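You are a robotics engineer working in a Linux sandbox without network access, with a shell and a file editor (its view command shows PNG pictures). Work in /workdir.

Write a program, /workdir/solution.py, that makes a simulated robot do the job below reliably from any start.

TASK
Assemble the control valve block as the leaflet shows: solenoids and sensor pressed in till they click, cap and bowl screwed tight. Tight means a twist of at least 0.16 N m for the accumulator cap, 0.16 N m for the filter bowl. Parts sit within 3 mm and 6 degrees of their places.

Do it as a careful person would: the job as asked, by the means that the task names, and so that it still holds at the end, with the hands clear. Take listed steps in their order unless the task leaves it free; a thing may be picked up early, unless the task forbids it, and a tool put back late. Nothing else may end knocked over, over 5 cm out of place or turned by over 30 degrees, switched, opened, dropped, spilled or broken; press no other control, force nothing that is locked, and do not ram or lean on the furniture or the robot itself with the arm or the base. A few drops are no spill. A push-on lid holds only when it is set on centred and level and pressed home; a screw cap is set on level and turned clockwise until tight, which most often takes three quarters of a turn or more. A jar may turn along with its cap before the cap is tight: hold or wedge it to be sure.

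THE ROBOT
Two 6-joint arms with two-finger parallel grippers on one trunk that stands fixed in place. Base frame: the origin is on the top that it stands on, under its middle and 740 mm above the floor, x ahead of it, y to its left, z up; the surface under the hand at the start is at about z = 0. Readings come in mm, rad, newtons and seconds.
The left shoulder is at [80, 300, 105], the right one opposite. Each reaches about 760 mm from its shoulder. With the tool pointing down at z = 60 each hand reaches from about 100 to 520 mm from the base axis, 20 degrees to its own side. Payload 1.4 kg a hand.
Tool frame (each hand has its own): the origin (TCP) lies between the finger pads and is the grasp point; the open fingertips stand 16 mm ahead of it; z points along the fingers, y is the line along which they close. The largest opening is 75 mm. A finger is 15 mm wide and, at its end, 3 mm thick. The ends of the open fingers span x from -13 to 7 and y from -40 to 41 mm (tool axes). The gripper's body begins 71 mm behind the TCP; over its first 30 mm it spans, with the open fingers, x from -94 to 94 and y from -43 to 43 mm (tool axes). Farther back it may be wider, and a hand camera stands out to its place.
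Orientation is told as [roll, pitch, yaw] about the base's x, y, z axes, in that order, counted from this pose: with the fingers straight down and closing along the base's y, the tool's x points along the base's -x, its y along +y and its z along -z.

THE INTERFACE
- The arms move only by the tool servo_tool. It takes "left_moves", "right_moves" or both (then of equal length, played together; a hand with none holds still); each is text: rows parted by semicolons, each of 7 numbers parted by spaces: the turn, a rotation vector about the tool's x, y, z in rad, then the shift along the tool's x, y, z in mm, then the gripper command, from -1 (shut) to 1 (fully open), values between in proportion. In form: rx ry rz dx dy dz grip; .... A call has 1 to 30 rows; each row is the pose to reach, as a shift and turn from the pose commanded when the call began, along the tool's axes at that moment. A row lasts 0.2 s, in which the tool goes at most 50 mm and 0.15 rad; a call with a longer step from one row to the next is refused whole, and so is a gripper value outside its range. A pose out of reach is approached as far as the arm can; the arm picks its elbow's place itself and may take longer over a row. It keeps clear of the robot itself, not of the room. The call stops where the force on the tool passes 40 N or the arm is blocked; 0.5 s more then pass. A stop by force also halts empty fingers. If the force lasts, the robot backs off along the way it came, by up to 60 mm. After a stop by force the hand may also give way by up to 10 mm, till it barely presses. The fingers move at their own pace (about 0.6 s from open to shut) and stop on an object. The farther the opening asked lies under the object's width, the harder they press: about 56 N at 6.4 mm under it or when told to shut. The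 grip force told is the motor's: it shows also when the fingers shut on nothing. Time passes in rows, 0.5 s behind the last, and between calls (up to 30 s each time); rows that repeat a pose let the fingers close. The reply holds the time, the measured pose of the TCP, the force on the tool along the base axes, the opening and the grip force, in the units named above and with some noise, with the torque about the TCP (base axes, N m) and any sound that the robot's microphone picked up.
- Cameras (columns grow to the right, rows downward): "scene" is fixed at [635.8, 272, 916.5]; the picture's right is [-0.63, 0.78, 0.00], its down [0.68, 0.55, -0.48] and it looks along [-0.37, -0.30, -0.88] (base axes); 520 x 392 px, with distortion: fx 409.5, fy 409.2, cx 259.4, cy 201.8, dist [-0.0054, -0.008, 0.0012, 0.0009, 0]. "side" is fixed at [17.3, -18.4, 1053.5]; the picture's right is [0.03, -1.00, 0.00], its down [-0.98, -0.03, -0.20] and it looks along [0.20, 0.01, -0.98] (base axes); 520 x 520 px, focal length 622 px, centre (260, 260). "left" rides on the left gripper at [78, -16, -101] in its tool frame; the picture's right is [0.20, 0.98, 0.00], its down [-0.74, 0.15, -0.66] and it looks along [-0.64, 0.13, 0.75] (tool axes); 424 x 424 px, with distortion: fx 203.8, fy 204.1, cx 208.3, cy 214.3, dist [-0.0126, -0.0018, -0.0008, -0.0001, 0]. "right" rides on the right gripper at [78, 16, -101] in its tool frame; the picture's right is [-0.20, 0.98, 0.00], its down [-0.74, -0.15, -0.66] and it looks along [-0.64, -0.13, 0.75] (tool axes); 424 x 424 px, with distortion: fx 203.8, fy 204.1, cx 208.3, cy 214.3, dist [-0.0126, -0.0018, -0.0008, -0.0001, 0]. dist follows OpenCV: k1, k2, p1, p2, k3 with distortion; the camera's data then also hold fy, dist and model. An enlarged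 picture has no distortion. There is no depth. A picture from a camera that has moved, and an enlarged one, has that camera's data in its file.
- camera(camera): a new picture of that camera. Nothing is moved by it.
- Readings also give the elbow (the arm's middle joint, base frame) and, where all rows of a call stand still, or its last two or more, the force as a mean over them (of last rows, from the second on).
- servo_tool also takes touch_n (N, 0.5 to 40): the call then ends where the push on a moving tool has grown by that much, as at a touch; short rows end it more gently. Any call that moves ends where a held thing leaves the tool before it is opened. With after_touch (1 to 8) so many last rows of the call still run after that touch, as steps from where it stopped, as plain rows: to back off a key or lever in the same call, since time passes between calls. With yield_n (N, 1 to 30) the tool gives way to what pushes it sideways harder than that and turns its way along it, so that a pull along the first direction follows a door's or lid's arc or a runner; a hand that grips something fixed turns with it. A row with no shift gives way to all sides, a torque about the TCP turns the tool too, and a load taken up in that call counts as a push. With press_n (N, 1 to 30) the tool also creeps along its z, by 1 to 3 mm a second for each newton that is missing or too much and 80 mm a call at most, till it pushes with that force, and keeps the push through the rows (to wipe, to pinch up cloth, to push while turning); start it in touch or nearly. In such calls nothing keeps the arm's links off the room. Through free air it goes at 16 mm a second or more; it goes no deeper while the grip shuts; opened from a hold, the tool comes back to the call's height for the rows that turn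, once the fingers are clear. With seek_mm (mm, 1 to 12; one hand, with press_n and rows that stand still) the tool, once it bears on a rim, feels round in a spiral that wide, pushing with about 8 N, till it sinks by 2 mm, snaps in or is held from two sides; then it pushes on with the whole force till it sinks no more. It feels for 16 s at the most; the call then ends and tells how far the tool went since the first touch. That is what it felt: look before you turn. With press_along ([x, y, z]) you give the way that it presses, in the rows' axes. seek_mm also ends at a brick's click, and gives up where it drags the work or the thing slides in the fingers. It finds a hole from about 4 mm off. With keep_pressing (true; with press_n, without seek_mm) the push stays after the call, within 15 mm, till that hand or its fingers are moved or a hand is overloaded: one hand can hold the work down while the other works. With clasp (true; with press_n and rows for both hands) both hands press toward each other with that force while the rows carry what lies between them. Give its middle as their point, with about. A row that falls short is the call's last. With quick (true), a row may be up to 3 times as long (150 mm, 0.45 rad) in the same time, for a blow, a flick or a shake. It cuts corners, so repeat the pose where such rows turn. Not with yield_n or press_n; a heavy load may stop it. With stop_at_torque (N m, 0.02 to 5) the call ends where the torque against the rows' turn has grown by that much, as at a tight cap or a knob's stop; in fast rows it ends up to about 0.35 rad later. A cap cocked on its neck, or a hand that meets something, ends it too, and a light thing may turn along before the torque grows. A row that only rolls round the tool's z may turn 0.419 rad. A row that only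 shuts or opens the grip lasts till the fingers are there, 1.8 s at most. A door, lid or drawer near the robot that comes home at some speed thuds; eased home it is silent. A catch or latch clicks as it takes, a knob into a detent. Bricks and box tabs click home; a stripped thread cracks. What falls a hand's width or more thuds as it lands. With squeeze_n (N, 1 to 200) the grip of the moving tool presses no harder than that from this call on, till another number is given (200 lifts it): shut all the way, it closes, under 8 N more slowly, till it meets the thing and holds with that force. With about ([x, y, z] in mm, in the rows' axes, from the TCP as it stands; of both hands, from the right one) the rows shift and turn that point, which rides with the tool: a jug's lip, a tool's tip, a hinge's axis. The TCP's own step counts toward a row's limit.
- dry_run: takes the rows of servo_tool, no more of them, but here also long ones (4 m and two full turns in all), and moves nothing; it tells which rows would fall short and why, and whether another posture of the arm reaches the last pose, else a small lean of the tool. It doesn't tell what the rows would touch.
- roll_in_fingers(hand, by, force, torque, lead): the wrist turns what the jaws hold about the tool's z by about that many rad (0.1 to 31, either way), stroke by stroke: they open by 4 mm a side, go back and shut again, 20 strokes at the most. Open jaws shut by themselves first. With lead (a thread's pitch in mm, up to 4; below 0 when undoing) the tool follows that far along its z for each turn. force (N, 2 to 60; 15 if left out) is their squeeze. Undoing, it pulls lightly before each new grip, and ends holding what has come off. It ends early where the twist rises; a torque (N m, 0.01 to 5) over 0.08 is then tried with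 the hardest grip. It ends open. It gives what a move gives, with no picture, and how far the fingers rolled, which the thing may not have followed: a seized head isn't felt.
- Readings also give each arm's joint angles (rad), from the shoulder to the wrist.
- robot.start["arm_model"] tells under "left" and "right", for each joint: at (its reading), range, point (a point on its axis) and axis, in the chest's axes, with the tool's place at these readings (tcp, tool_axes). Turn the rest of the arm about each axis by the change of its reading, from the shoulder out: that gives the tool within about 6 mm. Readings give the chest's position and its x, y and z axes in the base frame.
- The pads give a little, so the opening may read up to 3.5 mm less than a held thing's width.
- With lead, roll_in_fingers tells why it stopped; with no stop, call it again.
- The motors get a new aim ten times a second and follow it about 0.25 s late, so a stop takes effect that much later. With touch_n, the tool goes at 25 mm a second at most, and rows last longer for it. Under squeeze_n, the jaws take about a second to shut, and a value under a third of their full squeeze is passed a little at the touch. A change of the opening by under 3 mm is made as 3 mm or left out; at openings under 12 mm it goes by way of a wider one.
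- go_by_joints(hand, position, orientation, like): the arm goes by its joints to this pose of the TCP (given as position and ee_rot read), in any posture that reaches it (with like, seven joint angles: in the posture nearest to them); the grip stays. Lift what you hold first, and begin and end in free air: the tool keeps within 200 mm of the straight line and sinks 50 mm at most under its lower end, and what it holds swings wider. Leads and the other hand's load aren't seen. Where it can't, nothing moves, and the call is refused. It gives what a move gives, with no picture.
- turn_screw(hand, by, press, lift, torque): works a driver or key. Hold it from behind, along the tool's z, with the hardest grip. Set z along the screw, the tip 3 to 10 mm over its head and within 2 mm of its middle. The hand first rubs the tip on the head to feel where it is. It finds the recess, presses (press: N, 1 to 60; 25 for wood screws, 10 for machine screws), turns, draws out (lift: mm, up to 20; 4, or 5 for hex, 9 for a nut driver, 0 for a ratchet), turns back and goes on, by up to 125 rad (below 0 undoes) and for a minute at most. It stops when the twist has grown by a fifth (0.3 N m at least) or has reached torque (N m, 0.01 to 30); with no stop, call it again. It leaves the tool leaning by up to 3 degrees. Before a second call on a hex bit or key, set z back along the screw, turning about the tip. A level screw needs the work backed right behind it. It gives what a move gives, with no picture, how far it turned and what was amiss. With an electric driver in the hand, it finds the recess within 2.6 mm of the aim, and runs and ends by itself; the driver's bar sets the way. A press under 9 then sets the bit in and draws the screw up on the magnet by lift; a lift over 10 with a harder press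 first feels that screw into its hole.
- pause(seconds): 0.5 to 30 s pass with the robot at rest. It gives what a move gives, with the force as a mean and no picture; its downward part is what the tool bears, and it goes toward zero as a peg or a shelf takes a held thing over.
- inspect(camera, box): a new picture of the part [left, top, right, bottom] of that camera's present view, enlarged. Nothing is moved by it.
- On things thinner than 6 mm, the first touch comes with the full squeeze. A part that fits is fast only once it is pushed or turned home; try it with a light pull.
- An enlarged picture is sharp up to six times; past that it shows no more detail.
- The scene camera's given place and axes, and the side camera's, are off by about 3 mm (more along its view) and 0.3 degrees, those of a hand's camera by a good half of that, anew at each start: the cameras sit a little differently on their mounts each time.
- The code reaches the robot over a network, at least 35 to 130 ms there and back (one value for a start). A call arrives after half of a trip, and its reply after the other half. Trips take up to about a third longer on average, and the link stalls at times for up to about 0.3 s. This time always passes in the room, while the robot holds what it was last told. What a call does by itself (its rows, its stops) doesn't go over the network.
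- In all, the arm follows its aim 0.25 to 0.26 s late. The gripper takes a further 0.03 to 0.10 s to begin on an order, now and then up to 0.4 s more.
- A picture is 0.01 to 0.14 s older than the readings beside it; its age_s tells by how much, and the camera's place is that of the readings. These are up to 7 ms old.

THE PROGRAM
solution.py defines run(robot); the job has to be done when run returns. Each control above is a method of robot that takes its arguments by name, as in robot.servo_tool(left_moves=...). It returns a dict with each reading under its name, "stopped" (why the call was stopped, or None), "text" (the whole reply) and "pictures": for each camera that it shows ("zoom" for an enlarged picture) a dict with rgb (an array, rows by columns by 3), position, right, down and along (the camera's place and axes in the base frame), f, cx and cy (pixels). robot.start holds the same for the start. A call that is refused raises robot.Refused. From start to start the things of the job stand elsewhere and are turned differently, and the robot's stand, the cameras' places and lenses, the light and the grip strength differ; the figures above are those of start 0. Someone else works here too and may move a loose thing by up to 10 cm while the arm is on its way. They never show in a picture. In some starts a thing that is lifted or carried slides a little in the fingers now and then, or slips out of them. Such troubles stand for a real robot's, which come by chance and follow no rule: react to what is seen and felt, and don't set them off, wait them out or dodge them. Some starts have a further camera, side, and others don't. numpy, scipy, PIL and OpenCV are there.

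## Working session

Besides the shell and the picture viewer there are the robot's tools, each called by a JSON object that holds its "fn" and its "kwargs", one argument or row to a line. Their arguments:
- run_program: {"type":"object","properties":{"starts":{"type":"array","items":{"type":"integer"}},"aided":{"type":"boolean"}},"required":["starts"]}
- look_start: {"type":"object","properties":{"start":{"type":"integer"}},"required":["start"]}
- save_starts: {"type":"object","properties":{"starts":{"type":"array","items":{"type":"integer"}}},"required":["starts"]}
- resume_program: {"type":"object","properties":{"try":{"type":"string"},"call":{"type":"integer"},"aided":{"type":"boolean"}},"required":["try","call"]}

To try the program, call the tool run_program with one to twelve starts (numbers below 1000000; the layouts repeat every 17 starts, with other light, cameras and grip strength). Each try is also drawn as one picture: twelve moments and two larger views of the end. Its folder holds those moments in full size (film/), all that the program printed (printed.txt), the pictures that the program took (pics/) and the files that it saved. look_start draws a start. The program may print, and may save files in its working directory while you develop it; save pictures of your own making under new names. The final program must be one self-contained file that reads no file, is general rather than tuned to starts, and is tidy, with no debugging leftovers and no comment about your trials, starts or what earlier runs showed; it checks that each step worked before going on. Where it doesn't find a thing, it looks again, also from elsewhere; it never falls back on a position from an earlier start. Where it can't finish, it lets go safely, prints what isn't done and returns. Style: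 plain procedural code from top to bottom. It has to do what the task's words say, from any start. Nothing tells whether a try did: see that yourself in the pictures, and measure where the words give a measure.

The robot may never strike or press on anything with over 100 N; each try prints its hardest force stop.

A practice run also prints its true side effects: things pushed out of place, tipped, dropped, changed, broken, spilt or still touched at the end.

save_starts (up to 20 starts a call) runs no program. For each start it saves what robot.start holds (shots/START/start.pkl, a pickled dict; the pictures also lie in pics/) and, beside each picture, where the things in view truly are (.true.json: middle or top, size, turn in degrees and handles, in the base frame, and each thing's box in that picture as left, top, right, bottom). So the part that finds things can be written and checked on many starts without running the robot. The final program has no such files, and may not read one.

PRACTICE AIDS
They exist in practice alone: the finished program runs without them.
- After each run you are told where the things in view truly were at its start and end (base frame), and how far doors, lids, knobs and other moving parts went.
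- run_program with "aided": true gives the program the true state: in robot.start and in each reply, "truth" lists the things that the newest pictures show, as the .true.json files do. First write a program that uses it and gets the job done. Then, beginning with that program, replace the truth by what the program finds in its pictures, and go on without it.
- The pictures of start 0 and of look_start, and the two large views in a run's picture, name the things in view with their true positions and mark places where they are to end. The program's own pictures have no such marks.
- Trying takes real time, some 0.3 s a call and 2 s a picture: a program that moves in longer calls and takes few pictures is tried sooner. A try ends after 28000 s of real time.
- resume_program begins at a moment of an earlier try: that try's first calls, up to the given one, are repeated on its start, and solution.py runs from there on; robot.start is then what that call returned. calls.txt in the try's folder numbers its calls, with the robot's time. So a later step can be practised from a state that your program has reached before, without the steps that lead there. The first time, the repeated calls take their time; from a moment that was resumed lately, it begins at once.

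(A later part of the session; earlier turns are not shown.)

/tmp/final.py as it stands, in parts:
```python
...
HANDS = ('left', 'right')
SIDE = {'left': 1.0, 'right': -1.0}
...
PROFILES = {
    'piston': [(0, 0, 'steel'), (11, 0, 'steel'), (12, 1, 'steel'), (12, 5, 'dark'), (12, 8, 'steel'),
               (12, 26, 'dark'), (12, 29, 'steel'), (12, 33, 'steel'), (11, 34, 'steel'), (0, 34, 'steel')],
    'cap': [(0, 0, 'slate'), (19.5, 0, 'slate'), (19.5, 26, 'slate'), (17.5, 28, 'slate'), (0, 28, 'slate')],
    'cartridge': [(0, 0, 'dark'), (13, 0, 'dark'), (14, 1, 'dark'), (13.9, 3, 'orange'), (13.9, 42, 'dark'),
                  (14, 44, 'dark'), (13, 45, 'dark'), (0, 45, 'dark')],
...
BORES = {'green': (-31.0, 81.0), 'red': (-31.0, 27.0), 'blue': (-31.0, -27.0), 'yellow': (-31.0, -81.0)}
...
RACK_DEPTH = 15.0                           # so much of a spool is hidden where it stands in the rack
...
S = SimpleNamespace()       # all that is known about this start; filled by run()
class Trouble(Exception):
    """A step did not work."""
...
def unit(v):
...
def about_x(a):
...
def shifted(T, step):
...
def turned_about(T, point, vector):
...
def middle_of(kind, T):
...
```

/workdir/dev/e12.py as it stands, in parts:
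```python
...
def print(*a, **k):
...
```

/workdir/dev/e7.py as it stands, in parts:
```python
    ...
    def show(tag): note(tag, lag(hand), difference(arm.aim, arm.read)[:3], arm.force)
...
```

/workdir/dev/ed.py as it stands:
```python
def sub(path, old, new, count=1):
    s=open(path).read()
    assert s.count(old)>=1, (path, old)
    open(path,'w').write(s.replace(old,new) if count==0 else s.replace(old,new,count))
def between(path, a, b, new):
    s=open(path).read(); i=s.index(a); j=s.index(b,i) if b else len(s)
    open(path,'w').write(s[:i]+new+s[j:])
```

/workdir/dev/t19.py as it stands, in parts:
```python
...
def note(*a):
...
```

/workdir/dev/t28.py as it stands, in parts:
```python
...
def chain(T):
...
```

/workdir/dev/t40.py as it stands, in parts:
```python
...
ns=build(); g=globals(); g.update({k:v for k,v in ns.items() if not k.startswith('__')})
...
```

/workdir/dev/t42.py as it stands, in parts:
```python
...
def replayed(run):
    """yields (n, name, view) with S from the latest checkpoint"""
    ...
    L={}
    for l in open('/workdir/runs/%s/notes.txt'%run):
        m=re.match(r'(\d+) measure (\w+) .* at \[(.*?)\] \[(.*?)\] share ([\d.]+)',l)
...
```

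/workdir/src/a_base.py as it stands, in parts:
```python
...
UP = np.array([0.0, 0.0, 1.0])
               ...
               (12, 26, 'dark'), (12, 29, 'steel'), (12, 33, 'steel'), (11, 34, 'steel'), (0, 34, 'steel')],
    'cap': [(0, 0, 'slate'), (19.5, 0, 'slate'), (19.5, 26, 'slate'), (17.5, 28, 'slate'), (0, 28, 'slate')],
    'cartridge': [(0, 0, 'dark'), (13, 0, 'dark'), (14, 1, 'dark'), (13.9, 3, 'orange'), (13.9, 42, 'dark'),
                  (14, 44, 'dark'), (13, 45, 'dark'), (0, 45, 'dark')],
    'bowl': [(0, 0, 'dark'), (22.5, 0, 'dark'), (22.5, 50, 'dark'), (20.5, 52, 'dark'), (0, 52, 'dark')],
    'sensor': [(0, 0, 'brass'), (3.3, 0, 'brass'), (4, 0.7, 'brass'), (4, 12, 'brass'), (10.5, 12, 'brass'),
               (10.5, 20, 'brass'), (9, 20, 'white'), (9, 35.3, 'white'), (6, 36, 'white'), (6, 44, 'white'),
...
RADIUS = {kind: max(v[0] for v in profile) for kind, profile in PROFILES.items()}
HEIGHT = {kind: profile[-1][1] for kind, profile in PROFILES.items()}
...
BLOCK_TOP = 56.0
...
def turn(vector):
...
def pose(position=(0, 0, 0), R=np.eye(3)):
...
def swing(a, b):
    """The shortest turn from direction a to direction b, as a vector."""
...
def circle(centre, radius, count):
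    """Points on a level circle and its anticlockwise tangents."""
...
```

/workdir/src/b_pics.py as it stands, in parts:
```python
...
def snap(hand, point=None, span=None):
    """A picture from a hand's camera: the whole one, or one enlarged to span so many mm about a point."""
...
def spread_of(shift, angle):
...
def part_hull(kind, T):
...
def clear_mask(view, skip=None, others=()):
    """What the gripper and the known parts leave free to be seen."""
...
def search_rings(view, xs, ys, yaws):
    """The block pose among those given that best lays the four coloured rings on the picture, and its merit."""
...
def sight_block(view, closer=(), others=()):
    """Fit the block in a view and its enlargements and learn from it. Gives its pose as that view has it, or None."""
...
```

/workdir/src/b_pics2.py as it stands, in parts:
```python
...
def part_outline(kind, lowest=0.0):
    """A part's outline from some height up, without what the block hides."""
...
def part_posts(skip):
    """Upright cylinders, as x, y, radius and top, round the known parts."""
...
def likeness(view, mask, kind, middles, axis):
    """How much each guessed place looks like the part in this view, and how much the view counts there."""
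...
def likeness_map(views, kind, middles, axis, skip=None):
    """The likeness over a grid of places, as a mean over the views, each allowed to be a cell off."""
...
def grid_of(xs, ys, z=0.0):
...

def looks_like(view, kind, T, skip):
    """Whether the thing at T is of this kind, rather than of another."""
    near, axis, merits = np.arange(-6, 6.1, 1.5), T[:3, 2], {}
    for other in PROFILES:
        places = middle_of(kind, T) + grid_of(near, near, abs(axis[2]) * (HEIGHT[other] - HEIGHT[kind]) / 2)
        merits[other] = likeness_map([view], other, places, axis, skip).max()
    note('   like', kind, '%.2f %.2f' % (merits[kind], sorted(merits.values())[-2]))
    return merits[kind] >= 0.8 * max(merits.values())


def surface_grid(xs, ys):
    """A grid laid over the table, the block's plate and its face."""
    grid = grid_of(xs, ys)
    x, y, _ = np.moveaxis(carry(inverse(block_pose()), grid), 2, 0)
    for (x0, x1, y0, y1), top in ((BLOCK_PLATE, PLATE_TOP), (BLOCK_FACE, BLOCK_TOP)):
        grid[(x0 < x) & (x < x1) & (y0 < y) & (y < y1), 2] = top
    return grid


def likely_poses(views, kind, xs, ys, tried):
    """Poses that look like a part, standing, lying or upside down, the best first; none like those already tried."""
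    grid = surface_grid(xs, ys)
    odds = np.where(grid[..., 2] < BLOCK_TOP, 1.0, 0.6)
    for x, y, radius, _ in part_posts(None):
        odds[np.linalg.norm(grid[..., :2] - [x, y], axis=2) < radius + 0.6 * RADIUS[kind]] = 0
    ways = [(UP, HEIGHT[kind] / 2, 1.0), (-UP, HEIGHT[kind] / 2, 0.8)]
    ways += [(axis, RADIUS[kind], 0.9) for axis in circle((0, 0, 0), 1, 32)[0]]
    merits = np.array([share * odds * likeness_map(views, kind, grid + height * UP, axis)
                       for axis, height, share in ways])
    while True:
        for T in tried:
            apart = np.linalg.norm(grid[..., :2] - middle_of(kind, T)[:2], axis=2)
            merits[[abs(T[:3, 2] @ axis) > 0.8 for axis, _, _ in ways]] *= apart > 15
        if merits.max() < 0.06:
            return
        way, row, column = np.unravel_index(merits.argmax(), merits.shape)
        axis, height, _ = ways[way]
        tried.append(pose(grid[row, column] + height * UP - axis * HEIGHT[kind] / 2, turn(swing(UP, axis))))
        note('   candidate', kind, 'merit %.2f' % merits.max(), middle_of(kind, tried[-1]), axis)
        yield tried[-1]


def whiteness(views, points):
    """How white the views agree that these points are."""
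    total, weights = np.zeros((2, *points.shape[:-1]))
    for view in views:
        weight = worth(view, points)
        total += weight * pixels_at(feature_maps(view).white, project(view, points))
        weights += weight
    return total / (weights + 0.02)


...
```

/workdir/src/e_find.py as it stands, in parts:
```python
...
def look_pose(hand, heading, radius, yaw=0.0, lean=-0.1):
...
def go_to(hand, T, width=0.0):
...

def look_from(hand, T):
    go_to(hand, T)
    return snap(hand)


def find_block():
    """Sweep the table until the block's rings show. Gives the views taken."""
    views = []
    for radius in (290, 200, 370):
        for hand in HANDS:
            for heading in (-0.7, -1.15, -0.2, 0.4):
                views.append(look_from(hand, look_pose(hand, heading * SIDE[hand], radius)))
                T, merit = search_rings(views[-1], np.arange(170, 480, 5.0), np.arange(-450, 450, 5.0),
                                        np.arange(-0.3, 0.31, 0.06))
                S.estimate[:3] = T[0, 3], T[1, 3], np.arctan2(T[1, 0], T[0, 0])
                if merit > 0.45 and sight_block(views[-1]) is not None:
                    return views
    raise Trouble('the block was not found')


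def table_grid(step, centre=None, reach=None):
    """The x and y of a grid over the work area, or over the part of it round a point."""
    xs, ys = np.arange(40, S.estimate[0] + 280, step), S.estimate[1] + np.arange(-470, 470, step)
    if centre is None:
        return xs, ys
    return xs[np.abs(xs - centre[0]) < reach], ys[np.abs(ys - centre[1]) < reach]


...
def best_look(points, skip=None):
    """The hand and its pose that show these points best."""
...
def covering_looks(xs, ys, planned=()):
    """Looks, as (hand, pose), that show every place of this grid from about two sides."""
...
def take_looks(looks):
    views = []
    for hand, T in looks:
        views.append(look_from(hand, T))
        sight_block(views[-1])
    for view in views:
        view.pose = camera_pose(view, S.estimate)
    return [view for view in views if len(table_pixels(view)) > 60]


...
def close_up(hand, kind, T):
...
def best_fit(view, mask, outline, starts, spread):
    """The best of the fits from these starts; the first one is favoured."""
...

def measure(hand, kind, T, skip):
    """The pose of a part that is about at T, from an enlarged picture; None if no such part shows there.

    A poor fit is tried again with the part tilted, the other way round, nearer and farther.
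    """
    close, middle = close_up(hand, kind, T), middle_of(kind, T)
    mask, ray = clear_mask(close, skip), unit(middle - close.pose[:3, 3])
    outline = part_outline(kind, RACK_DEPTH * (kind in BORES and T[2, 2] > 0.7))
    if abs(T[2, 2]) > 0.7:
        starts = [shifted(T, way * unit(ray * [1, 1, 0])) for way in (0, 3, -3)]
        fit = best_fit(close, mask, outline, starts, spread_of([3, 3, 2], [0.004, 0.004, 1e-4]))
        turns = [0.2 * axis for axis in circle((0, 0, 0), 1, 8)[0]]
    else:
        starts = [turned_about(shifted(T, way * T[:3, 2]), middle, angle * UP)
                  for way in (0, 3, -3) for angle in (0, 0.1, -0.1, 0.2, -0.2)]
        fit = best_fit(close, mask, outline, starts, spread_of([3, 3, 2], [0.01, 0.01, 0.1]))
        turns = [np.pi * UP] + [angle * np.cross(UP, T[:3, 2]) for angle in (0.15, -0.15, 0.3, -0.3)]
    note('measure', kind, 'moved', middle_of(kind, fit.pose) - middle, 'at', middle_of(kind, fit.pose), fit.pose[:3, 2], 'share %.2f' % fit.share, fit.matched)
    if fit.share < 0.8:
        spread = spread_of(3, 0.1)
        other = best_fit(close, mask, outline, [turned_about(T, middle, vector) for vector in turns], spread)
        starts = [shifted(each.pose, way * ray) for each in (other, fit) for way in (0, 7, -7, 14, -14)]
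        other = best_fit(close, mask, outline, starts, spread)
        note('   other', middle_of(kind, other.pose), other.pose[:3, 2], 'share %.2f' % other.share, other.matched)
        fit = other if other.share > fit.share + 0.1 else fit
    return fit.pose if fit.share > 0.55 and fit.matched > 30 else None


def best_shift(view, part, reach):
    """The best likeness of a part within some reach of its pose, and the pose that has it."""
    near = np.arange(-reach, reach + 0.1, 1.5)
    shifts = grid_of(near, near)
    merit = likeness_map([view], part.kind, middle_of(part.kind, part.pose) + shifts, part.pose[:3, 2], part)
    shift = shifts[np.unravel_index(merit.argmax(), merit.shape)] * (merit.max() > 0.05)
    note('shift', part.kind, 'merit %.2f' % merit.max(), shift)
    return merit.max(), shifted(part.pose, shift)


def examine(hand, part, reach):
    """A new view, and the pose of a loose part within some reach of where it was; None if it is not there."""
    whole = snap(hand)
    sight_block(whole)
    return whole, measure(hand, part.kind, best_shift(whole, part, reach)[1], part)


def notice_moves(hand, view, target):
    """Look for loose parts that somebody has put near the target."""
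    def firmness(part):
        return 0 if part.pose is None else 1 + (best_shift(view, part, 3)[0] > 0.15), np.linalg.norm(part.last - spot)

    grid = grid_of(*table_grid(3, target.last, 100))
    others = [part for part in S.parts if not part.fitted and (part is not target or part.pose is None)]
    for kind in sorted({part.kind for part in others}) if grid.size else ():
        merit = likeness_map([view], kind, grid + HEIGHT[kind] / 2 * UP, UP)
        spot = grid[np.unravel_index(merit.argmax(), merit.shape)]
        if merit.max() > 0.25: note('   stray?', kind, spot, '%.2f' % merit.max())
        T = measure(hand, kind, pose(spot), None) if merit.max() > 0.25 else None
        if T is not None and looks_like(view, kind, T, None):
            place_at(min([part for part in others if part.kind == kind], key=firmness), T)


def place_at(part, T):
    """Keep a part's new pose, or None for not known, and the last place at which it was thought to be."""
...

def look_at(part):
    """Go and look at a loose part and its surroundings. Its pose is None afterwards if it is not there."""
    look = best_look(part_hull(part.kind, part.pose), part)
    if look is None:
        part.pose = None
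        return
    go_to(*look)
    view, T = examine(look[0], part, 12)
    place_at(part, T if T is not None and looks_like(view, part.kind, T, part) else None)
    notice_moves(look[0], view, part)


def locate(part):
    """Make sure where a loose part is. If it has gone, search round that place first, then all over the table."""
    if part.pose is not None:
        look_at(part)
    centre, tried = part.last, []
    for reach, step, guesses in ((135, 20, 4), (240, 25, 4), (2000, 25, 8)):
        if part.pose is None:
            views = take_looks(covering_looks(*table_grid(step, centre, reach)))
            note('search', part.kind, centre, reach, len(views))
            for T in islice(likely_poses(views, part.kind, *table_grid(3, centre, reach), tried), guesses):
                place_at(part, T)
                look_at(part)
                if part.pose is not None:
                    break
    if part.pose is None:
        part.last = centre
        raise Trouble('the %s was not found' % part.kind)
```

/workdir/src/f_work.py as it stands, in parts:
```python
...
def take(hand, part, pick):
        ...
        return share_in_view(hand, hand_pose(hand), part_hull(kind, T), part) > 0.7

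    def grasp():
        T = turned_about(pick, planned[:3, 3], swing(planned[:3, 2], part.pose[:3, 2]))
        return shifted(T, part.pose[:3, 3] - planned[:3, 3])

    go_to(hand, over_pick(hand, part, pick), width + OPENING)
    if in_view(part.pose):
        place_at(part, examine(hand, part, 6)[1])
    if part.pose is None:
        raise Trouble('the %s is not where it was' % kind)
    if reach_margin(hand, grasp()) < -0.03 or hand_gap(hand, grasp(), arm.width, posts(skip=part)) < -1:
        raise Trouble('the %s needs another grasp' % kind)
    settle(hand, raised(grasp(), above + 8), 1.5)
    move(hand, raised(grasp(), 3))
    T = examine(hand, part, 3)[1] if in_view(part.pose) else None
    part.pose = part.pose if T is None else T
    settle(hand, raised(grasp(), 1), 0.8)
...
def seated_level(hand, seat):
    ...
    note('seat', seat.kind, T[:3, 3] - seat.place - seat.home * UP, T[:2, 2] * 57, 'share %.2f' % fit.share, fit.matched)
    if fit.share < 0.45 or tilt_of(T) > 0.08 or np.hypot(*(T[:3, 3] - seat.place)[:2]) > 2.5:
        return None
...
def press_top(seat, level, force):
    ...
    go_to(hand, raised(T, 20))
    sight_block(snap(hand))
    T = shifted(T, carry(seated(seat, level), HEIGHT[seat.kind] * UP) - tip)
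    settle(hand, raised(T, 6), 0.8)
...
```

```bash
cd /workdir; cat > /tmp/edit1.py <<'EOF'
from ed import *
sub('src/a_base.py',"""    'cap': [(0, 0, 'slate'), (19.5, 0, 'slate'), (19.5, 26, 'slate'), (17.5, 28, 'slate'), (0, 28, 'slate')],
""","""    'cap': [(0, 0, 'slate'), (15.8, 0, 'slate'), (19.5, 0, 'slate'), (19.5, 26, 'slate'), (17.5, 28, 'slate'),
            (0, 28, 'slate')],
""")
sub('src/a_base.py',"""    'bowl': [(0, 0, 'dark'), (22.5, 0, 'dark'), (22.5, 50, 'dark'), (20.5, 52, 'dark'), (0, 52, 'dark')],
""","""    'bowl': [(0, 0, 'dark'), (18.5, 0, 'dark'), (22.5, 0, 'dark'), (22.5, 50, 'dark'), (20.5, 52, 'dark'),
             (0, 52, 'dark')],
""")
between('src/b_pics2.py','def likely_poses','def whiteness','''def likely_poses(views, kind, xs, ys, slopes):
    """Poses that look like a part, the best first: standing on either end, or lying at one of these slopes."""
    grid = surface_grid(xs, ys)
    odds = np.where(grid[..., 2] < BLOCK_TOP, 1.0, 0.6)
    for x, y, radius, _ in part_posts(None):
        odds[np.linalg.norm(grid[..., :2] - [x, y], axis=2) < radius + 0.6 * RADIUS[kind]] = 0
    axes = np.vstack([UP, -UP] + [circle(np.sin(a) * UP, np.cos(a), int(32 * np.cos(a)))[0] for a in slopes])
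    heights = np.abs(axes[:, 2]) * HEIGHT[kind] / 2 + np.hypot(axes[:, 0], axes[:, 1]) * RADIUS[kind]
    merits = np.array([(0.9 + 0.1 * axis[2]) * odds * likeness_map(views, kind, grid + height * UP, axis)
                       for axis, height in zip(axes, heights)])
    while merits.max(initial=0) > 0.06:
        way, row, column = np.unravel_index(merits.argmax(), merits.shape)
        middle, axis = grid[row, column] + heights[way] * UP, axes[way]
        note('   candidate', kind, 'merit %.2f' % merits.max(), middle, axis)
        merits[axes @ axis > 0.85] *= np.linalg.norm(grid[..., :2] - middle[:2], axis=2) > 15
        yield pose(middle - axis * HEIGHT[kind] / 2, turn(swing(UP, axis)))


''')
EOF
PYTHONPATH=dev python3 /tmp/edit1.py; grep -n "measure\|other\|like\|candidate\|search\|TROUBLE\|shift" runs/036_start1/notes.txt | sed -n 1,60p | cut -c1-170
```

```text
14:52 shift piston merit 0.38 [ 1.5 -1.5  0. ]
15:53 measure piston moved [ 1.13 -0.18 -0.7 ] at [ 435.63 -108.53   16.3 ] [0. 0. 1.] share 0.87 237
16:53    like piston 0.38 0.17
18:57 shift piston merit 0.38 [0.  1.5 0. ]
19:58 measure piston moved [-0.37  0.28  0.34] at [ 435.25 -106.75   16.64] [0. 0. 1.] share 0.89 236
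21:61 shift piston merit 0.41 [1.5 0.  0. ]
22:62 measure piston moved [-0.84 -0.19  0.3 ] at [ 435.92 -106.94   16.94] [0. 0. 1.] share 0.93 241
44:89 shift cap merit 0.46 [-1.5 -3.   0. ]
45:90 measure cap moved [-0.21 -0.64  1.32] at [146.29 279.51  15.32] [-0. -0.  1.] share 0.96 181
46:90    like cap 0.46 0.12
48:95 shift cap merit 0.60 [1.5 0.  0. ]
49:96 measure cap moved [-0.73  0.29  0.17] at [147.06 279.8   15.49] [-0. -0.  1.] share 0.96 199
51:99 shift cap merit 0.44 [1.5 0.  0. ]
52:100 measure cap moved [-0.42  0.01 -0.55] at [148.14 279.81  14.94] [-0.   -0.01  1.  ] share 0.88 183
61:110 TROUBLE the cap slipped out of the fingers 
62:120 search cap [284.57 197.78 107.41] 135 4
63:120    candidate cap merit 0.20 [214.   267.89  14.  ] [0. 0. 1.]
64:122 shift cap merit 0.32 [ 1.5 -3.   0. ]
65:123 measure cap moved [ 2.92  0.81 -0.41] at [218.42 265.7   13.59] [-0.  0.  1.] share 0.45 87
66:123    other [218.78 266.15  13.14] [-0.05 -0.04  1.  ] share 0.48 94
68:124 measure cap moved [ 3.87  1.03 -0.66] at [217.87 265.92  13.34] [ 0. -0.  1.] share 0.36 69
69:124    other [217.91 265.84  14.46] [-0.05 -0.04  1.  ] share 0.46 91
70:124    candidate cap merit 0.13 [214.   258.89  19.5 ] [-0.92 -0.38  0.  ]
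71:126 shift cap merit 0.10 [-4.5  7.5  0. ]
72:127 measure cap moved [ 1.89  0.96 -0.41] at [211.39 267.35  19.09] [-0.97 -0.23 -0.  ] share 0.26 49
73:127    other [213.63 267.36  15.59] [-0.9  -0.36  0.24] share 0.34 63
75:128 measure cap moved [ 0.12  0.11 -0.25] at [217.12 265.    13.75] [0. 0. 1.] share 0.40 76
76:128    other [217.39 265.56  15.12] [-0.08 -0.08  0.99] share 0.52 102
77:128    candidate cap merit 0.10 [211.   273.89  19.5 ] [1. 0. 0.]
78:130 shift cap merit 0.09 [ 1.5 -7.5  0. ]
79:131 measure cap moved [-0.82  0.44  0.95] at [211.68 266.84  20.45] [ 1.    0.03 -0.  ] share 0.42 65
80:131    other [212.73 266.34  17.5 ] [-1.    0.06  0.06] share 0.38 70
82:132 measure cap moved [-2.5   1.24 -0.1 ] at [211.5  266.13  13.9 ] [ 0. -0.  1.] share 0.31 63
83:132    other [219.82 263.93   7.86] [-0.18 -0.11  0.98] share 0.40 82
84:132    candidate cap merit 0.10 [220.   261.89  19.5 ] [-0.2  -0.98  0.  ]
85:134 shift cap merit 0.13 [-4.5  3.   0. ]
86:135 measure cap moved [ 2.06  2.69 -1.12] at [217.56 267.58  18.38] [-0.37 -0.93 -0.  ] share 0.46 74
87:135    other [225.48 265.53   6.59] [-0.38 -0.93 -0.03] share 0.45 73
89:136 measure cap moved [ 3.04  0.43 -0.21] at [217.04 265.18  13.79] [0. 0. 1.] share 0.31 58
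90:136    other [214.61 265.68  17.23] [-0.11  0.19  0.97] share 0.41 81
91:155 search cap [284.57 197.78 107.41] 240 9
92:155    candidate cap merit 0.13 [205.   -26.26  14.  ] [0. 0. 1.]
93:157 shift cap merit 0.07 [ 9. -6.  0.]
94:158 measure cap moved [-0.22  3.09 -0.25] at [213.78 -29.17  13.75] [ 0. -0.  1.] share 0.17 32
95:158    other [213.67 -35.07  20.  ] [-0.04 -0.15  0.99] share 0.19 39
96:158    candidate cap merit 0.12 [217.   270.74  19.5 ] [-0.56  0.83  0.  ]
97:161 shift cap merit 0.11 [-1.5 -1.5  0. ]
98:162 measure cap moved [ 0.42  0.37 -1.38] at [215.92 269.61  18.12] [-0.46  0.89  0.  ] share 0.40 65
99:162    other [216.56 269.31  18.34] [-0.51  0.8   0.31] share 0.44 73
101:163 measure cap moved [ 3.64  0.86 -0.12] at [217.64 265.58  13.88] [0. 0. 1.] share 0.45 86
102:163    other [217.69 265.6   14.37] [-0.04 -0.02  1.  ] share 0.44 86
103:163    candidate cap merit 0.11 [316.    78.74  31.5 ] [-0. -1.  0.]
104:165 shift cap merit 0.10 [-4.5 -3.   0. ]
105:166 measure cap moved [ 0.03  2.93 -0.15] at [311.53  78.67  31.35] [-0.02 -1.   -0.  ] share 0.46 79
106:166    other [310.64  76.79  34.  ] [-0.  1.  0.] share 0.49 86
107:166    candidate cap merit 0.10 [208.   -41.26  14.  ] [0. 0. 1.]
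108:169 shift cap merit 0.06 [-3.   7.5  0. ]
109:170 measure cap moved [1.73 2.62 0.55] at [206.73 -31.14  14.55] [-0.  0.  1.] share 0.17 29
110:170    other [207.58 -32.22   9.23] [-0.39  0.05  0.92] share 0.22 35
111:207 search cap [284.57 197.78 107.41] 2000 18
```

```bash
cd /workdir; grep -h "measure \(piston\|cartridge\)" runs/036_start{3,5,10,13}/notes.txt /dev/null | awk '{print}' | grep -v " 1\. *\]" | cut -c1-150 | head -40; cat dev/pv.py; grep -n "measure \(piston\|cartridge\)" runs/036_start{3,5,10,13}/notes.txt | grep -v " 1\. *\]" | cut -d: -f1,3 | cut -c1-50
```

```text
117 measure piston moved [-0.87  1.09  0.27] at [324.13 337.79  12.27] [0.58 0.81 0.01] share 0.88 210
122 measure piston moved [-0.08  0.14  0.02] at [324.05 337.93  12.29] [0.58 0.81 0.01] share 0.86 206
127 measure piston moved [-0.15  1.21 -0.06] at [323.9  337.63  12.23] [0.58 0.81 0.01] share 0.86 207
132 measure piston moved [ 0.33 -0.31  0.13] at [324.23 337.32  12.36] [0.58 0.81 0.01] share 0.87 211
209 measure cartridge moved [ 0.31 -0.15 -0.16] at [425.81 339.82  13.84] [0.99 0.14 0.  ] share 0.90 224
214 measure cartridge moved [ 0.59 -0.02  0.23] at [426.4  338.31  14.06] [0.99 0.14 0.01] share 0.93 220
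218 measure cartridge moved [-0.03 -0.29  0.02] at [426.37 339.52  14.08] [0.99 0.14 0.  ] share 0.96 229
236 measure cartridge moved [-0.93 -0.35 -0.25] at [150.67   6.91  13.47] [ 0.27 -0.96  0.  ] share 0.92 222
242 measure cartridge moved [ 0.38  0.79 -0.05] at [149.55   7.7   13.42] [ 0.27 -0.96 -0.  ] share 0.95 229
246 measure cartridge moved [-0.04  1.57 -0.26] at [151.01   7.77  13.15] [ 0.27 -0.96 -0.  ] share 0.84 199
233 measure cartridge moved [-0.88 -0.16 -1.22] at [61.62 58.16 12.78] [ 0.66 -0.75  0.  ] share 0.91 227
238 measure cartridge moved [-0.29  0.62  1.13] at [59.83 58.78 13.91] [ 0.66 -0.75 -0.  ] share 0.97 217
242 measure cartridge moved [-0.86  1.    0.03] at [60.47 58.28 13.94] [ 0.66 -0.75 -0.  ] share 0.95 208
208 measure cartridge moved [0.42 0.61 0.1 ] at [418.42 -47.44  14.1 ] [-0.2   0.98  0.  ] share 0.92 155
214 measure cartridge moved [-0.45 -1.52 -0.38] at [417.98 -48.96  13.72] [-0.19  0.98 -0.01] share 0.96 161
218 measure cartridge moved [ 0.39 -0.24  0.07] at [418.36 -49.2   13.79] [-0.2   0.98 -0.  ] share 0.89 123
"""pv.py run out cols n1 n2 ... : sheet of the pictures taken at those calls (a-b = all in range)"""
from replay import *
run='/workdir/runs/'+sys.argv[1]; want=set()
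for a in sys.argv[4:]:
    lo,_,hi=a.partition('-'); want|=set(range(int(lo),int(hi or lo)+1))
log=pickle.load(open(run+'/log.pkl','rb'))
fs=[f for f in sorted(glob.glob(run+'/pics/*.png'), key=lambda f:(int(os.path.basename(f).split('_')[0]),f)) if not os.path.basename(f).startswith('000')]
k=0; ims=[]
for n,name,kw,r,dt in log:
    if name in('camera','inspect'):
        if n in want:
            im=cv2.resize(np.array(Image.open(fs[k]).convert('RGB')),(424,424),interpolation=cv2.INTER_AREA); cv2.putText(im,str(n),(4,18),0,.6,(255,255,0),2); ims.append(im)
        k+=1
sheet(ims,int(sys.argv[3]),'/tmp/'+sys.argv[2]+'.png',min(1,1400/424/int(sys.argv[3])))
runs/036_start3/notes.txt:117 measure piston moved
runs/036_start3/notes.txt:122 measure piston moved
runs/036_start3/notes.txt:127 measure piston moved
runs/036_start3/notes.txt:132 measure piston moved
runs/036_start5/notes.txt:209 measure cartridge mo
runs/036_start5/notes.txt:214 measure cartridge mo
runs/036_start5/notes.txt:218 measure cartridge mo
runs/036_start5/notes.txt:236 measure cartridge mo
runs/036_start5/notes.txt:242 measure cartridge mo
runs/036_start5/notes.txt:246 measure cartridge mo
runs/036_start10/notes.txt:233 measure cartridge m
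runs/036_start10/notes.txt:238 measure cartridge m
runs/036_start10/notes.txt:242 measure cartridge m
runs/036_start13/notes.txt:208 measure cartridge m
runs/036_start13/notes.txt:214 measure cartridge m
runs/036_start13/notes.txt:218 measure cartridge m
```

```bash
cd /workdir/dev; python3 pv.py 036_start3 a 3 117 2>&1 | tail -1; python3 pv.py 036_start5 b 4 209 214 218 236 | tail -1; grep -n "measure piston" ../runs/036_start5/notes.txt ../runs/036_start10/notes.txt ../runs/035_start80/notes.txt | cut -c1-170; python3 -c "
from PIL import Image
a=Image.open('/tmp/a.png'); b=Image.open('/tmp/b.png'); print(a.size,b.size)
c=Image.new('RGB',(max(a.width,b.width),a.height+b.height)); c.paste(a,(0,0)); c.paste(b,(0,a.height)); c.save('/tmp/a.png')"
```

```text
../runs/036_start5/notes.txt:15:54 measure piston moved [ 1.09  0.41 -0.79] at [354.59 486.17  16.21] [ 0. -0.  1.] share 0.94 256
../runs/036_start5/notes.txt:19:59 measure piston moved [-0.23 -0.01  0.32] at [354.36 486.16  16.53] [ 0. -0.  1.] share 0.94 248
../runs/036_start5/notes.txt:22:63 measure piston moved [-0.21 -0.76  0.12] at [354.14 486.9   16.65] [ 0. -0.  1.] share 0.95 247
../runs/036_start5/notes.txt:30:78 measure piston moved [ 0.33  1.15 -0.8 ] at [350.83 486.91  16.2 ] [ 0. -0.  1.] share 0.93 254
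../runs/036_start5/notes.txt:34:83 measure piston moved [-0.7  -0.68  0.57] at [351.64 486.23  16.76] [ 0. -0.  1.] share 0.92 243
../runs/036_start5/notes.txt:37:87 measure piston moved [-0.07  0.45 -0.12] at [351.57 486.68  16.65] [ 0. -0.  1.] share 0.96 249
../runs/036_start10/notes.txt:15:51 measure piston moved [ 0.49  0.93 -0.03] at [178.49 -99.46  16.97] [ 0. -0.  1.] share 0.93 255
../runs/036_start10/notes.txt:19:56 measure piston moved [0.25 0.58 0.01] at [178.74 -98.88  16.98] [0. 0. 1.] share 0.91 241
../runs/036_start10/notes.txt:22:60 measure piston moved [-0.19 -0.03  0.15] at [178.55 -98.91  17.13] [ 0. -0.  1.] share 0.91 237
../runs/036_start10/notes.txt:32:88 measure piston moved [ 0.82  0.32 -2.18] at [ 265.82 -131.66   70.82] [-0.  0.  1.] share 0.20 52
../runs/036_start10/notes.txt:36:92 measure piston moved [-0.11  0.59 -0.94] at [252.89  62.11  16.06] [0. 0. 1.] share 0.07 20
../runs/036_start10/notes.txt:40:96 measure piston moved [0.02 0.   0.22] at [250.02 -22.47  29.22] [0. 0. 1.] share 0.14 37
../runs/036_start10/notes.txt:44:100 measure piston moved [-0.08  3.24  0.44] at [378.92 -19.24  29.44] [0. 0. 1.] share 0.14 39
../runs/036_start10/notes.txt:49:124 measure piston moved [-0.57 -0.27 -0.19] at [ 306.43 -130.72   72.81] [ 0. -0.  1.] share 0.94 255
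../runs/036_start10/notes.txt:53:130 measure piston moved [-0.44 -0.16  0.19] at [ 305.98 -130.88   73.  ] [-0. -0.  1.] share 0.97 255
../runs/036_start10/notes.txt:56:134 measure piston moved [-0.42  0.25  0.27] at [ 307.06 -130.63   73.27] [-0. -0.  1.] share 0.97 250
../runs/035_start80/notes.txt:18:60 measure piston moved [-0.41 -0.03 -1.26] at [ 99.59 188.88  15.74] [-0. -0.  1.] share 0.93 254
../runs/035_start80/notes.txt:31:79 measure piston moved [-0.73  0.42  0.62] at [ 98.86 189.29  16.36] [-0.01 -0.    1.  ] share 0.88 218
../runs/035_start80/notes.txt:34:83 measure piston moved [-0.91  0.22 -2.17] at [ 97.95 188.01  14.2 ] [-0.01 -0.    1.  ] share 0.61 152
../runs/035_start80/notes.txt:45:102 measure piston moved [-0.2  -0.63 -1.27] at [84.8  96.93 15.73] [-0.  0.  1.] share 0.94 256
../runs/035_start80/notes.txt:51:107 measure piston moved [ 1.04 -0.77  0.81] at [82.84 99.17 16.54] [ 0. -0.  1.] share 0.95 247
../runs/035_start80/notes.txt:54:111 measure piston moved [-0.13 -0.08  0.17] at [82.71 99.08 16.71] [ 0.01 -0.    1.  ] share 0.99 254
(1272, 424) (1400, 350)
```

View /tmp/a.png

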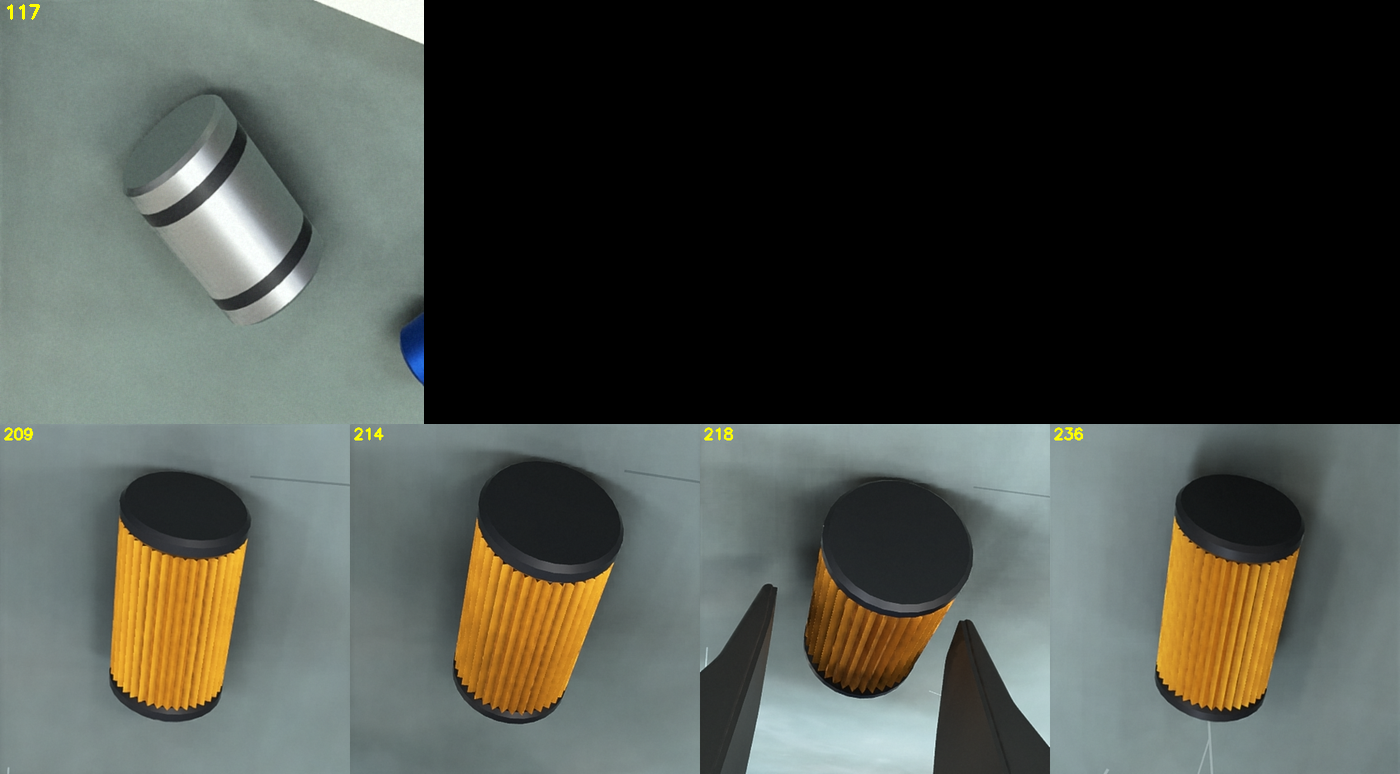

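```bash
cd /workdir; cat > /tmp/edit2.py <<'EOF'
from ed import *
between('src/b_pics2.py','def looks_like','def surface_grid','''def looks_like(view, kind, T):
    """Whether the thing at T is of this kind, rather than of another."""
    near, axis, merits = np.arange(-6, 6.1, 1.5), T[:3, 2], {}
    for other in PROFILES:
        places = middle_of(kind, T) + grid_of(near, near, abs(axis[2]) * (HEIGHT[other] - HEIGHT[kind]) / 2)
        merits[other] = likeness(view, view.free, other, places.reshape(-1, 3), axis)[0].max()
    note('   like', kind, '%.2f %.2f' % (merits[kind], sorted(merits.values())[-2]))
    return merits[kind] >= 0.8 * max(merits.values())


''')
between('src/e_find.py','def measure','def best_shift','''def measure(hand, kind, T, skip=None):
    """The pose of a part that is about at T, from an enlarged picture; None if no such part shows there.

    It is fitted both ways round. A poor fit is tried again with the part tilted, nearer and farther.
    """
    close, middle = close_up(hand, kind, T), middle_of(kind, T)
    mask, ray = clear_mask(close, skip), unit(middle - close.pose[:3, 3])
    outline = part_outline(kind, RACK_DEPTH * (kind in BORES and T[2, 2] > 0.7))
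    ends = (np.eye(4), pose(HEIGHT[kind] * UP, about_x(np.pi)))
    if abs(T[2, 2]) > 0.7:
        starts = [shifted(T, way * unit(ray * [1, 1, 0])) for way in (0, 3, -3)]
        spread, turns = spread_of([3, 3, 2], [0.004, 0.004, 1e-4]), circle((0, 0, 0), 0.2, 8)[0]
    else:
        starts = [turned_about(shifted(T, way * T[:3, 2]), middle, angle * UP)
                  for way in (0, 3, -3) for angle in (0, 0.1, -0.1, 0.2, -0.2)]
        spread, turns = spread_of([3, 3, 2], [0.01, 0.01, 0.1]), np.outer((-2, -1, 1, 2), np.cross(0.15 * UP, T[:3, 2]))
    fit, other = (best_fit(close, mask, outline, [each @ end for each in starts], spread) for end in ends)
    note('measure', kind, 'moved', middle_of(kind, fit.pose) - middle, 'at', middle_of(kind, fit.pose), fit.pose[:3, 2], 'share %.2f least %.2f' % (fit.share, fit.least), fit.matched, 'reversed %.2f' % other.share)
    fit = other if other.share > fit.share + 0.04 + 0.08 * T[2, 2] else fit
    if fit.share < 0.8:
        spread = spread_of(3, 0.1)
        other = best_fit(close, mask, outline, [turned_about(T @ end, middle, v) for end in ends for v in turns], spread)
        starts = [shifted(each.pose, way * ray) for each in (other, fit) for way in (0, 7, -7, 14, -14)]
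        other = best_fit(close, mask, outline, starts, spread)
        note('   other', middle_of(kind, other.pose), other.pose[:3, 2], 'share %.2f least %.2f' % (other.share, other.least), other.matched)
        fit = other if other.share > fit.share + 0.1 else fit
    sure = fit.share > 0.62 and fit.least > 0.5 and fit.matched > 30
    return fit.pose if sure and part_hull(kind, fit.pose)[:, 2].min() > -6 else None


def identify(hand, view, kind, guess):
    """The pose of a part of this kind near a guess; None if there is none, or something else."""
    T = measure(hand, kind, guess)
    return T if T is not None and looks_like(view, kind, T) else None


''')
between('src/e_find.py','def examine','def notice_moves','''def sighted(hand):
    """A new view, put right by the block where that shows."""
    view = snap(hand)
    sight_block(view)
    return view


def examine(hand, part, reach):
    """The pose of a loose part within some reach of where it was; None if it is not there."""
    return measure(hand, part.kind, best_shift(sighted(hand), part, reach)[1], part)


''')
sub('src/e_find.py',"""        T = measure(hand, kind, pose(spot), None) if merit.max() > 0.25 else None
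        if T is not None and looks_like(view, kind, T, None):
""","""        T = identify(hand, view, kind, pose(spot)) if merit.max() > 0.25 else None
        if T is not None:
""")
between('src/e_find.py','def look_at',None,'''def look_at(part):
    """Go and look at a loose part, however it has come to rest. Its pose is None afterwards if it is not there."""
    look = best_look(part_hull(part.kind, part.pose), part)
    if look is None:
        part.pose = None
        return
    go_to(*look)
    view = sighted(look[0])
    expected, part.pose = best_shift(view, part, 12)[1], None
    others = likely_poses([view], part.kind, *table_grid(2, part.last, 25), (0, 0.4, -0.4, 0.8, -0.8, 1.2, -1.2))
    for guess in chain([expected], islice(others, 3)):
        place_at(part, identify(look[0], view, part.kind, guess))
        if part.pose is not None:
            break
    notice_moves(look[0], view, part)


def locate(part):
    """Make sure where a loose part is. If it has gone, search round that place first, then all over the table."""
    def untried(T):
        return all(np.linalg.norm(middle_of(part.kind, T) - other) > 20 for other in tried)

    if part.pose is not None:
        look_at(part)
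    centre = part.last
    for reach, step, guesses in ((135, 20, 4), (240, 25, 5), (2000, 25, 10)):
        if part.pose is None:
            views, tried = take_looks(covering_looks(*table_grid(step, centre, reach))), []
            note('search', part.kind, centre, reach, len(views))
            poses = likely_poses(views, part.kind, *table_grid(3, centre, reach), (0,))
            for T in islice(filter(untried, poses), guesses):
                place_at(part, T)
                tried.append(part.last)
                look_at(part)
                if part.pose is not None:
                    break
    if part.pose is None:
        part.last = centre
        raise Trouble('the %s was not found' % part.kind)
''')
sub('src/e_find.py',"""def look_from(hand, T):
    go_to(hand, T)
    return snap(hand)


""","")
sub('src/e_find.py',"""                views.append(look_from(hand, look_pose(hand, heading * SIDE[hand], radius)))
""","""                go_to(hand, look_pose(hand, heading * SIDE[hand], radius))
                views.append(snap(hand))
""")
sub('src/e_find.py',"""        views.append(look_from(hand, T))
        sight_block(views[-1])
""","""        go_to(hand, T)
        views.append(sighted(hand))
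""")
sub('src/f_work.py',"examine(hand, part, 6)[1]","examine(hand, part, 6)")
sub('src/f_work.py',"examine(hand, part, 3)[1]","examine(hand, part, 3)")
sub('src/f_work.py',"    sight_block(snap(hand))\n","    sighted(hand)\n")
sub('src/f_work.py',"fit.share < 0.45 or","fit.share < 0.62 or")
EOF
PYTHONPATH=dev python3 /tmp/edit2.py; grep -n "def find_block" -A14 src/e_find.py; grep -h " seat " runs/03[0-6]*/notes.txt | awk '{for(i=1;i<=NF;i++) if($i=="share") print $(i+1), $3}' | sort -n | head -30
```

```text
18:def find_block():
19-    """Sweep the table until the block's rings show. Gives the views taken."""
20-    views = []
21-    for radius in (290, 200, 370):
22-        for hand in HANDS:
23-            for heading in (-0.7, -1.15, -0.2, 0.4):
24-                go_to(hand, look_pose(hand, heading * SIDE[hand], radius))
25-                views.append(snap(hand))
26-                T, merit = search_rings(views[-1], np.arange(170, 480, 5.0), np.arange(-450, 450, 5.0),
27-                                        np.arange(-0.3, 0.31, 0.06))
28-                S.estimate[:3] = T[0, 3], T[1, 3], np.arctan2(T[1, 0], T[0, 0])
29-                if merit > 0.45 and sight_block(views[-1]) is not None:
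30-                    return views
31-    raise Trouble('the block was not found')
32-
0.05 bowl
0.07 cap
0.07 cap
0.09 cap
0.09 solenoid
0.11 cap
0.11 solenoid
0.12 solenoid
0.15 solenoid
0.16 cartridge
0.19 piston
0.22 green
0.23 green
0.23 red
0.24 red
0.25 blue
0.26 solenoid
0.27 yellow
0.35 yellow
0.48 green
0.75 bowl
0.75 bowl
0.80 bowl
0.82 cap
0.83 cap
0.83 cap
0.83 cap
0.83 solenoid
0.84 bowl
0.84 cap
```

```bash
cd /workdir; cat > /tmp/edit3.py <<'EOF'
from ed import *
sub('src/e_find.py',"""    centre = part.last
    for reach""","""    centre, tried = part.last, []
    for reach""")
sub('src/e_find.py',"views, tried = take_looks(covering_looks(*table_grid(step, centre, reach))), []","views = take_looks(covering_looks(*table_grid(step, centre, reach)))")
between('src/e_find.py','def find_block','def table_grid','''def find_block():
    """Sweep the table until the block's rings show."""
    for radius, hand, heading in product((290, 200, 370), HANDS, (-0.7, -1.15, -0.2, 0.4)):
        go_to(hand, look_pose(hand, heading * SIDE[hand], radius))
        view = snap(hand)
        T, merit = search_rings(view, np.arange(170, 480, 5.0), np.arange(-450, 450, 5.0), np.arange(-0.3, 0.31, 0.06))
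        S.estimate[:3] = T[0, 3], T[1, 3], np.arctan2(T[1, 0], T[0, 0])
        if merit > 0.45 and sight_block(view) is not None:
            return
    raise Trouble('the block was not found')


''')
EOF
PYTHONPATH=dev python3 /tmp/edit3.py
cat > dev/t44.py <<'EOF'
"""t44 run [first last]: replay the logged searches, list the candidates"""
from t42 import *
run=sys.argv[1]; lo,hi=(int(sys.argv[2]),int(sys.argv[3])) if len(sys.argv)>2 else (0,9999)
L={}
for l in open('/workdir/runs/%s/notes.txt'%run):
    m=re.match(r'(\d+) search (\w+) \[(.*?)\] (\d+) (\d+)',l)
    if m and lo<=int(m[1])<=hi: L[int(m[1])]=(m[2],np.array(m[3].split(),float),int(m[4]),int(m[5]))
views=[]
for n,name,v in replayed(run):
    if n>hi: break
    if name=='camera': views.append(v)
    if n in L:
        kind,c,reach,k=L[n]; vs=views[-k:]
        for p in S.parts:
            if p.kind==kind and not p.fitted and kind!='solenoid': p.pose=None
        print(n,kind,c,reach,k); tried=[]; t=time.time()
        last=[None]; ns['note']=lambda *a: last.__setitem__(0,a)
        for T in likely_poses(vs,kind,*table_grid(3,c,reach),(0,)):
            m=middle_of(kind,T)
            if all(np.linalg.norm(m-o)>20 for o in tried):
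                tried.append(m); print('   ',*last[0][2:])
                if len(tried)>7: break
        print('   %.0fs'%(time.time()-t))
EOF
cd dev; python3 t44.py 036_start12 200 300; grep "search\|candidate" ../runs/036_start12/notes.txt | sed -n 1,30p
```

```text
219 cartridge [428.42  16.32 106.  ] 135 6
    merit 0.17 [457.   106.36  22.5 ] [0. 0. 1.]
    merit 0.13 [475.   100.36  14.  ] [ 0.38 -0.92  0.  ]
    merit 0.11 [301.   -22.64  34.5 ] [0. 0. 1.]
    merit 0.07 [343.   -19.64  34.5 ] [0. 0. 1.]
   19s
251 cartridge [428.42  16.32 106.  ] 240 9
    merit 0.14 [ 250.   -169.64   78.5 ] [0. 0. 1.]
    merit 0.12 [478.    97.36  14.  ] [-0.38  0.92  0.  ]
    merit 0.09 [241.   196.36  22.5 ] [0. 0. 1.]
    merit 0.09 [244.   160.36  22.5 ] [0. 0. 1.]
    merit 0.08 [244.   109.36  22.5 ] [0. 0. 1.]
    merit 0.07 [ 265.   -115.64   78.5 ] [0. 0. 1.]
   47s
300 cartridge [428.42  16.32 106.  ] 2000 17
    merit 0.13 [ 337.   -271.64   34.5 ] [0. 0. 1.]
    merit 0.12 [ 238.   -271.64   34.5 ] [0. 0. 1.]
    merit 0.11 [475.    97.36  14.  ] [-0.38  0.92  0.  ]
    merit 0.10 [460.   112.36  22.5 ] [0. 0. 1.]
    merit 0.09 [  70.   -385.64   22.5 ] [0. 0. 1.]
    merit 0.08 [ 253.   -235.64   78.5 ] [0. 0. 1.]
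    merit 0.08 [ 574.   -541.64   22.5 ] [0. 0. 1.]
    merit 0.07 [ 301.   -271.64   34.5 ] [0. 0. 1.]
   76s
142 search cap [325.78 -69.72 107.59] 135 6
142    candidate cap merit 0.16 [277.   -22.62  31.5 ] [-0. -1.  0.]
145    candidate cap merit 0.15 [292.   -19.62  31.5 ] [-0. -1.  0.]
148    candidate cap merit 0.13 [ 238.   -181.62   31.5 ] [1. 0. 0.]
166 search cap [ 237.77 -186.87   19.05] 135 4
166    candidate cap merit 0.17 [ 316.   -274.67   31.5 ] [-0. -1.  0.]
170    candidate cap merit 0.16 [ 298.   -274.67   31.5 ] [-0. -1.  0.]
219 search cartridge [428.42  16.32 106.  ] 135 6
219    candidate cartridge merit 0.17 [457.   108.96  22.5 ] [0. 0. 1.]
222    candidate cartridge merit 0.13 [472.    96.96  14.  ] [-0.56  0.83  0.  ]
226    candidate cartridge merit 0.11 [307.   -23.04  34.5 ] [0. 0. 1.]
229    candidate cartridge merit 0.10 [481.    90.96  22.5 ] [0. 0. 1.]
251 search cartridge [428.42  16.32 106.  ] 240 9
251    candidate cartridge merit 0.14 [ 250.   -170.28   78.5 ] [0. 0. 1.]
254    candidate cartridge merit 0.10 [244.   159.72  22.5 ] [0. 0. 1.]
258    candidate cartridge merit 0.08 [241.   195.72  22.5 ] [0. 0. 1.]
261    candidate cartridge merit 0.08 [244.   111.72  22.5 ] [0. 0. 1.]
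300 search cartridge [428.42  16.32 106.  ] 2000 17
300    candidate cartridge merit 0.12 [ 337.   -272.08   34.5 ] [0. 0. 1.]
303    candidate cartridge merit 0.12 [ 235.   -272.08   34.5 ] [0. 0. 1.]
306    candidate cartridge merit 0.09 [  70.   -383.08   22.5 ] [0. 0. 1.]
306    candidate cartridge merit 0.08 [ 574.   -542.08   22.5 ] [0. 0. 1.]
310    candidate cartridge merit 0.08 [ 250.   -236.08   78.5 ] [0. 0. 1.]
313    candidate cartridge merit 0.08 [ 352.   -275.08   34.5 ] [0. 0. 1.]
316    candidate cartridge merit 0.07 [ 301.   -272.08   34.5 ] [0. 0. 1.]
320    candidate cartridge merit 0.07 [487.    90.92  14.  ] [-0.56  0.83  0.  ]
339 search cartridge [428.42  16.32 106.  ] 135 6
339    candidate cartridge merit 0.16 [457.   108.88  22.5 ] [0. 0. 1.]
342    candidate cartridge merit 0.15 [475.    96.88  14.  ] [ 0.38 -0.92  0.  ]
346    candidate cartridge merit 0.11 [481.    90.88  22.5 ] [0. 0. 1.]
```

```bash
cd /workdir/dev; python3 pv.py 036_start12 a 3 220-226 | tail -1; sed -n '/^219 search/,/^229 /p' ../runs/036_start12/notes.txt | cut -c1-160
```

```text
219 search cartridge [428.42  16.32 106.  ] 135 6
219    candidate cartridge merit 0.17 [457.   108.96  22.5 ] [0. 0. 1.]
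221 shift cartridge merit 0.03 [ 0. -0.  0.]
222 measure cartridge moved [-0.    0.79 -0.1 ] at [457.   109.75  22.4 ] [-0.  0.  1.] share 0.30 44
222    other [456.49 108.29  23.07] [-0.19  0.    0.98] share 0.30 45
222    candidate cartridge merit 0.13 [472.    96.96  14.  ] [-0.56  0.83  0.  ]
225 shift cartridge merit 0.15 [1.5 3.  0. ]
226 measure cartridge moved [-1.65  3.2   1.31] at [471.85 103.16  15.31] [-0.39  0.92  0.  ] share 0.37 78
226    other [474.68 105.61  10.6 ] [-0.39  0.92  0.01] share 0.38 82
226    candidate cartridge merit 0.11 [307.   -23.04  34.5 ] [0. 0. 1.]
228 shift cartridge merit 0.04 [-0.  0.  0.]
229 measure cartridge moved [ 0.07  0.35 -0.99] at [307.07 -22.69  33.51] [-0.  0.  1.] share 0.14 36
```

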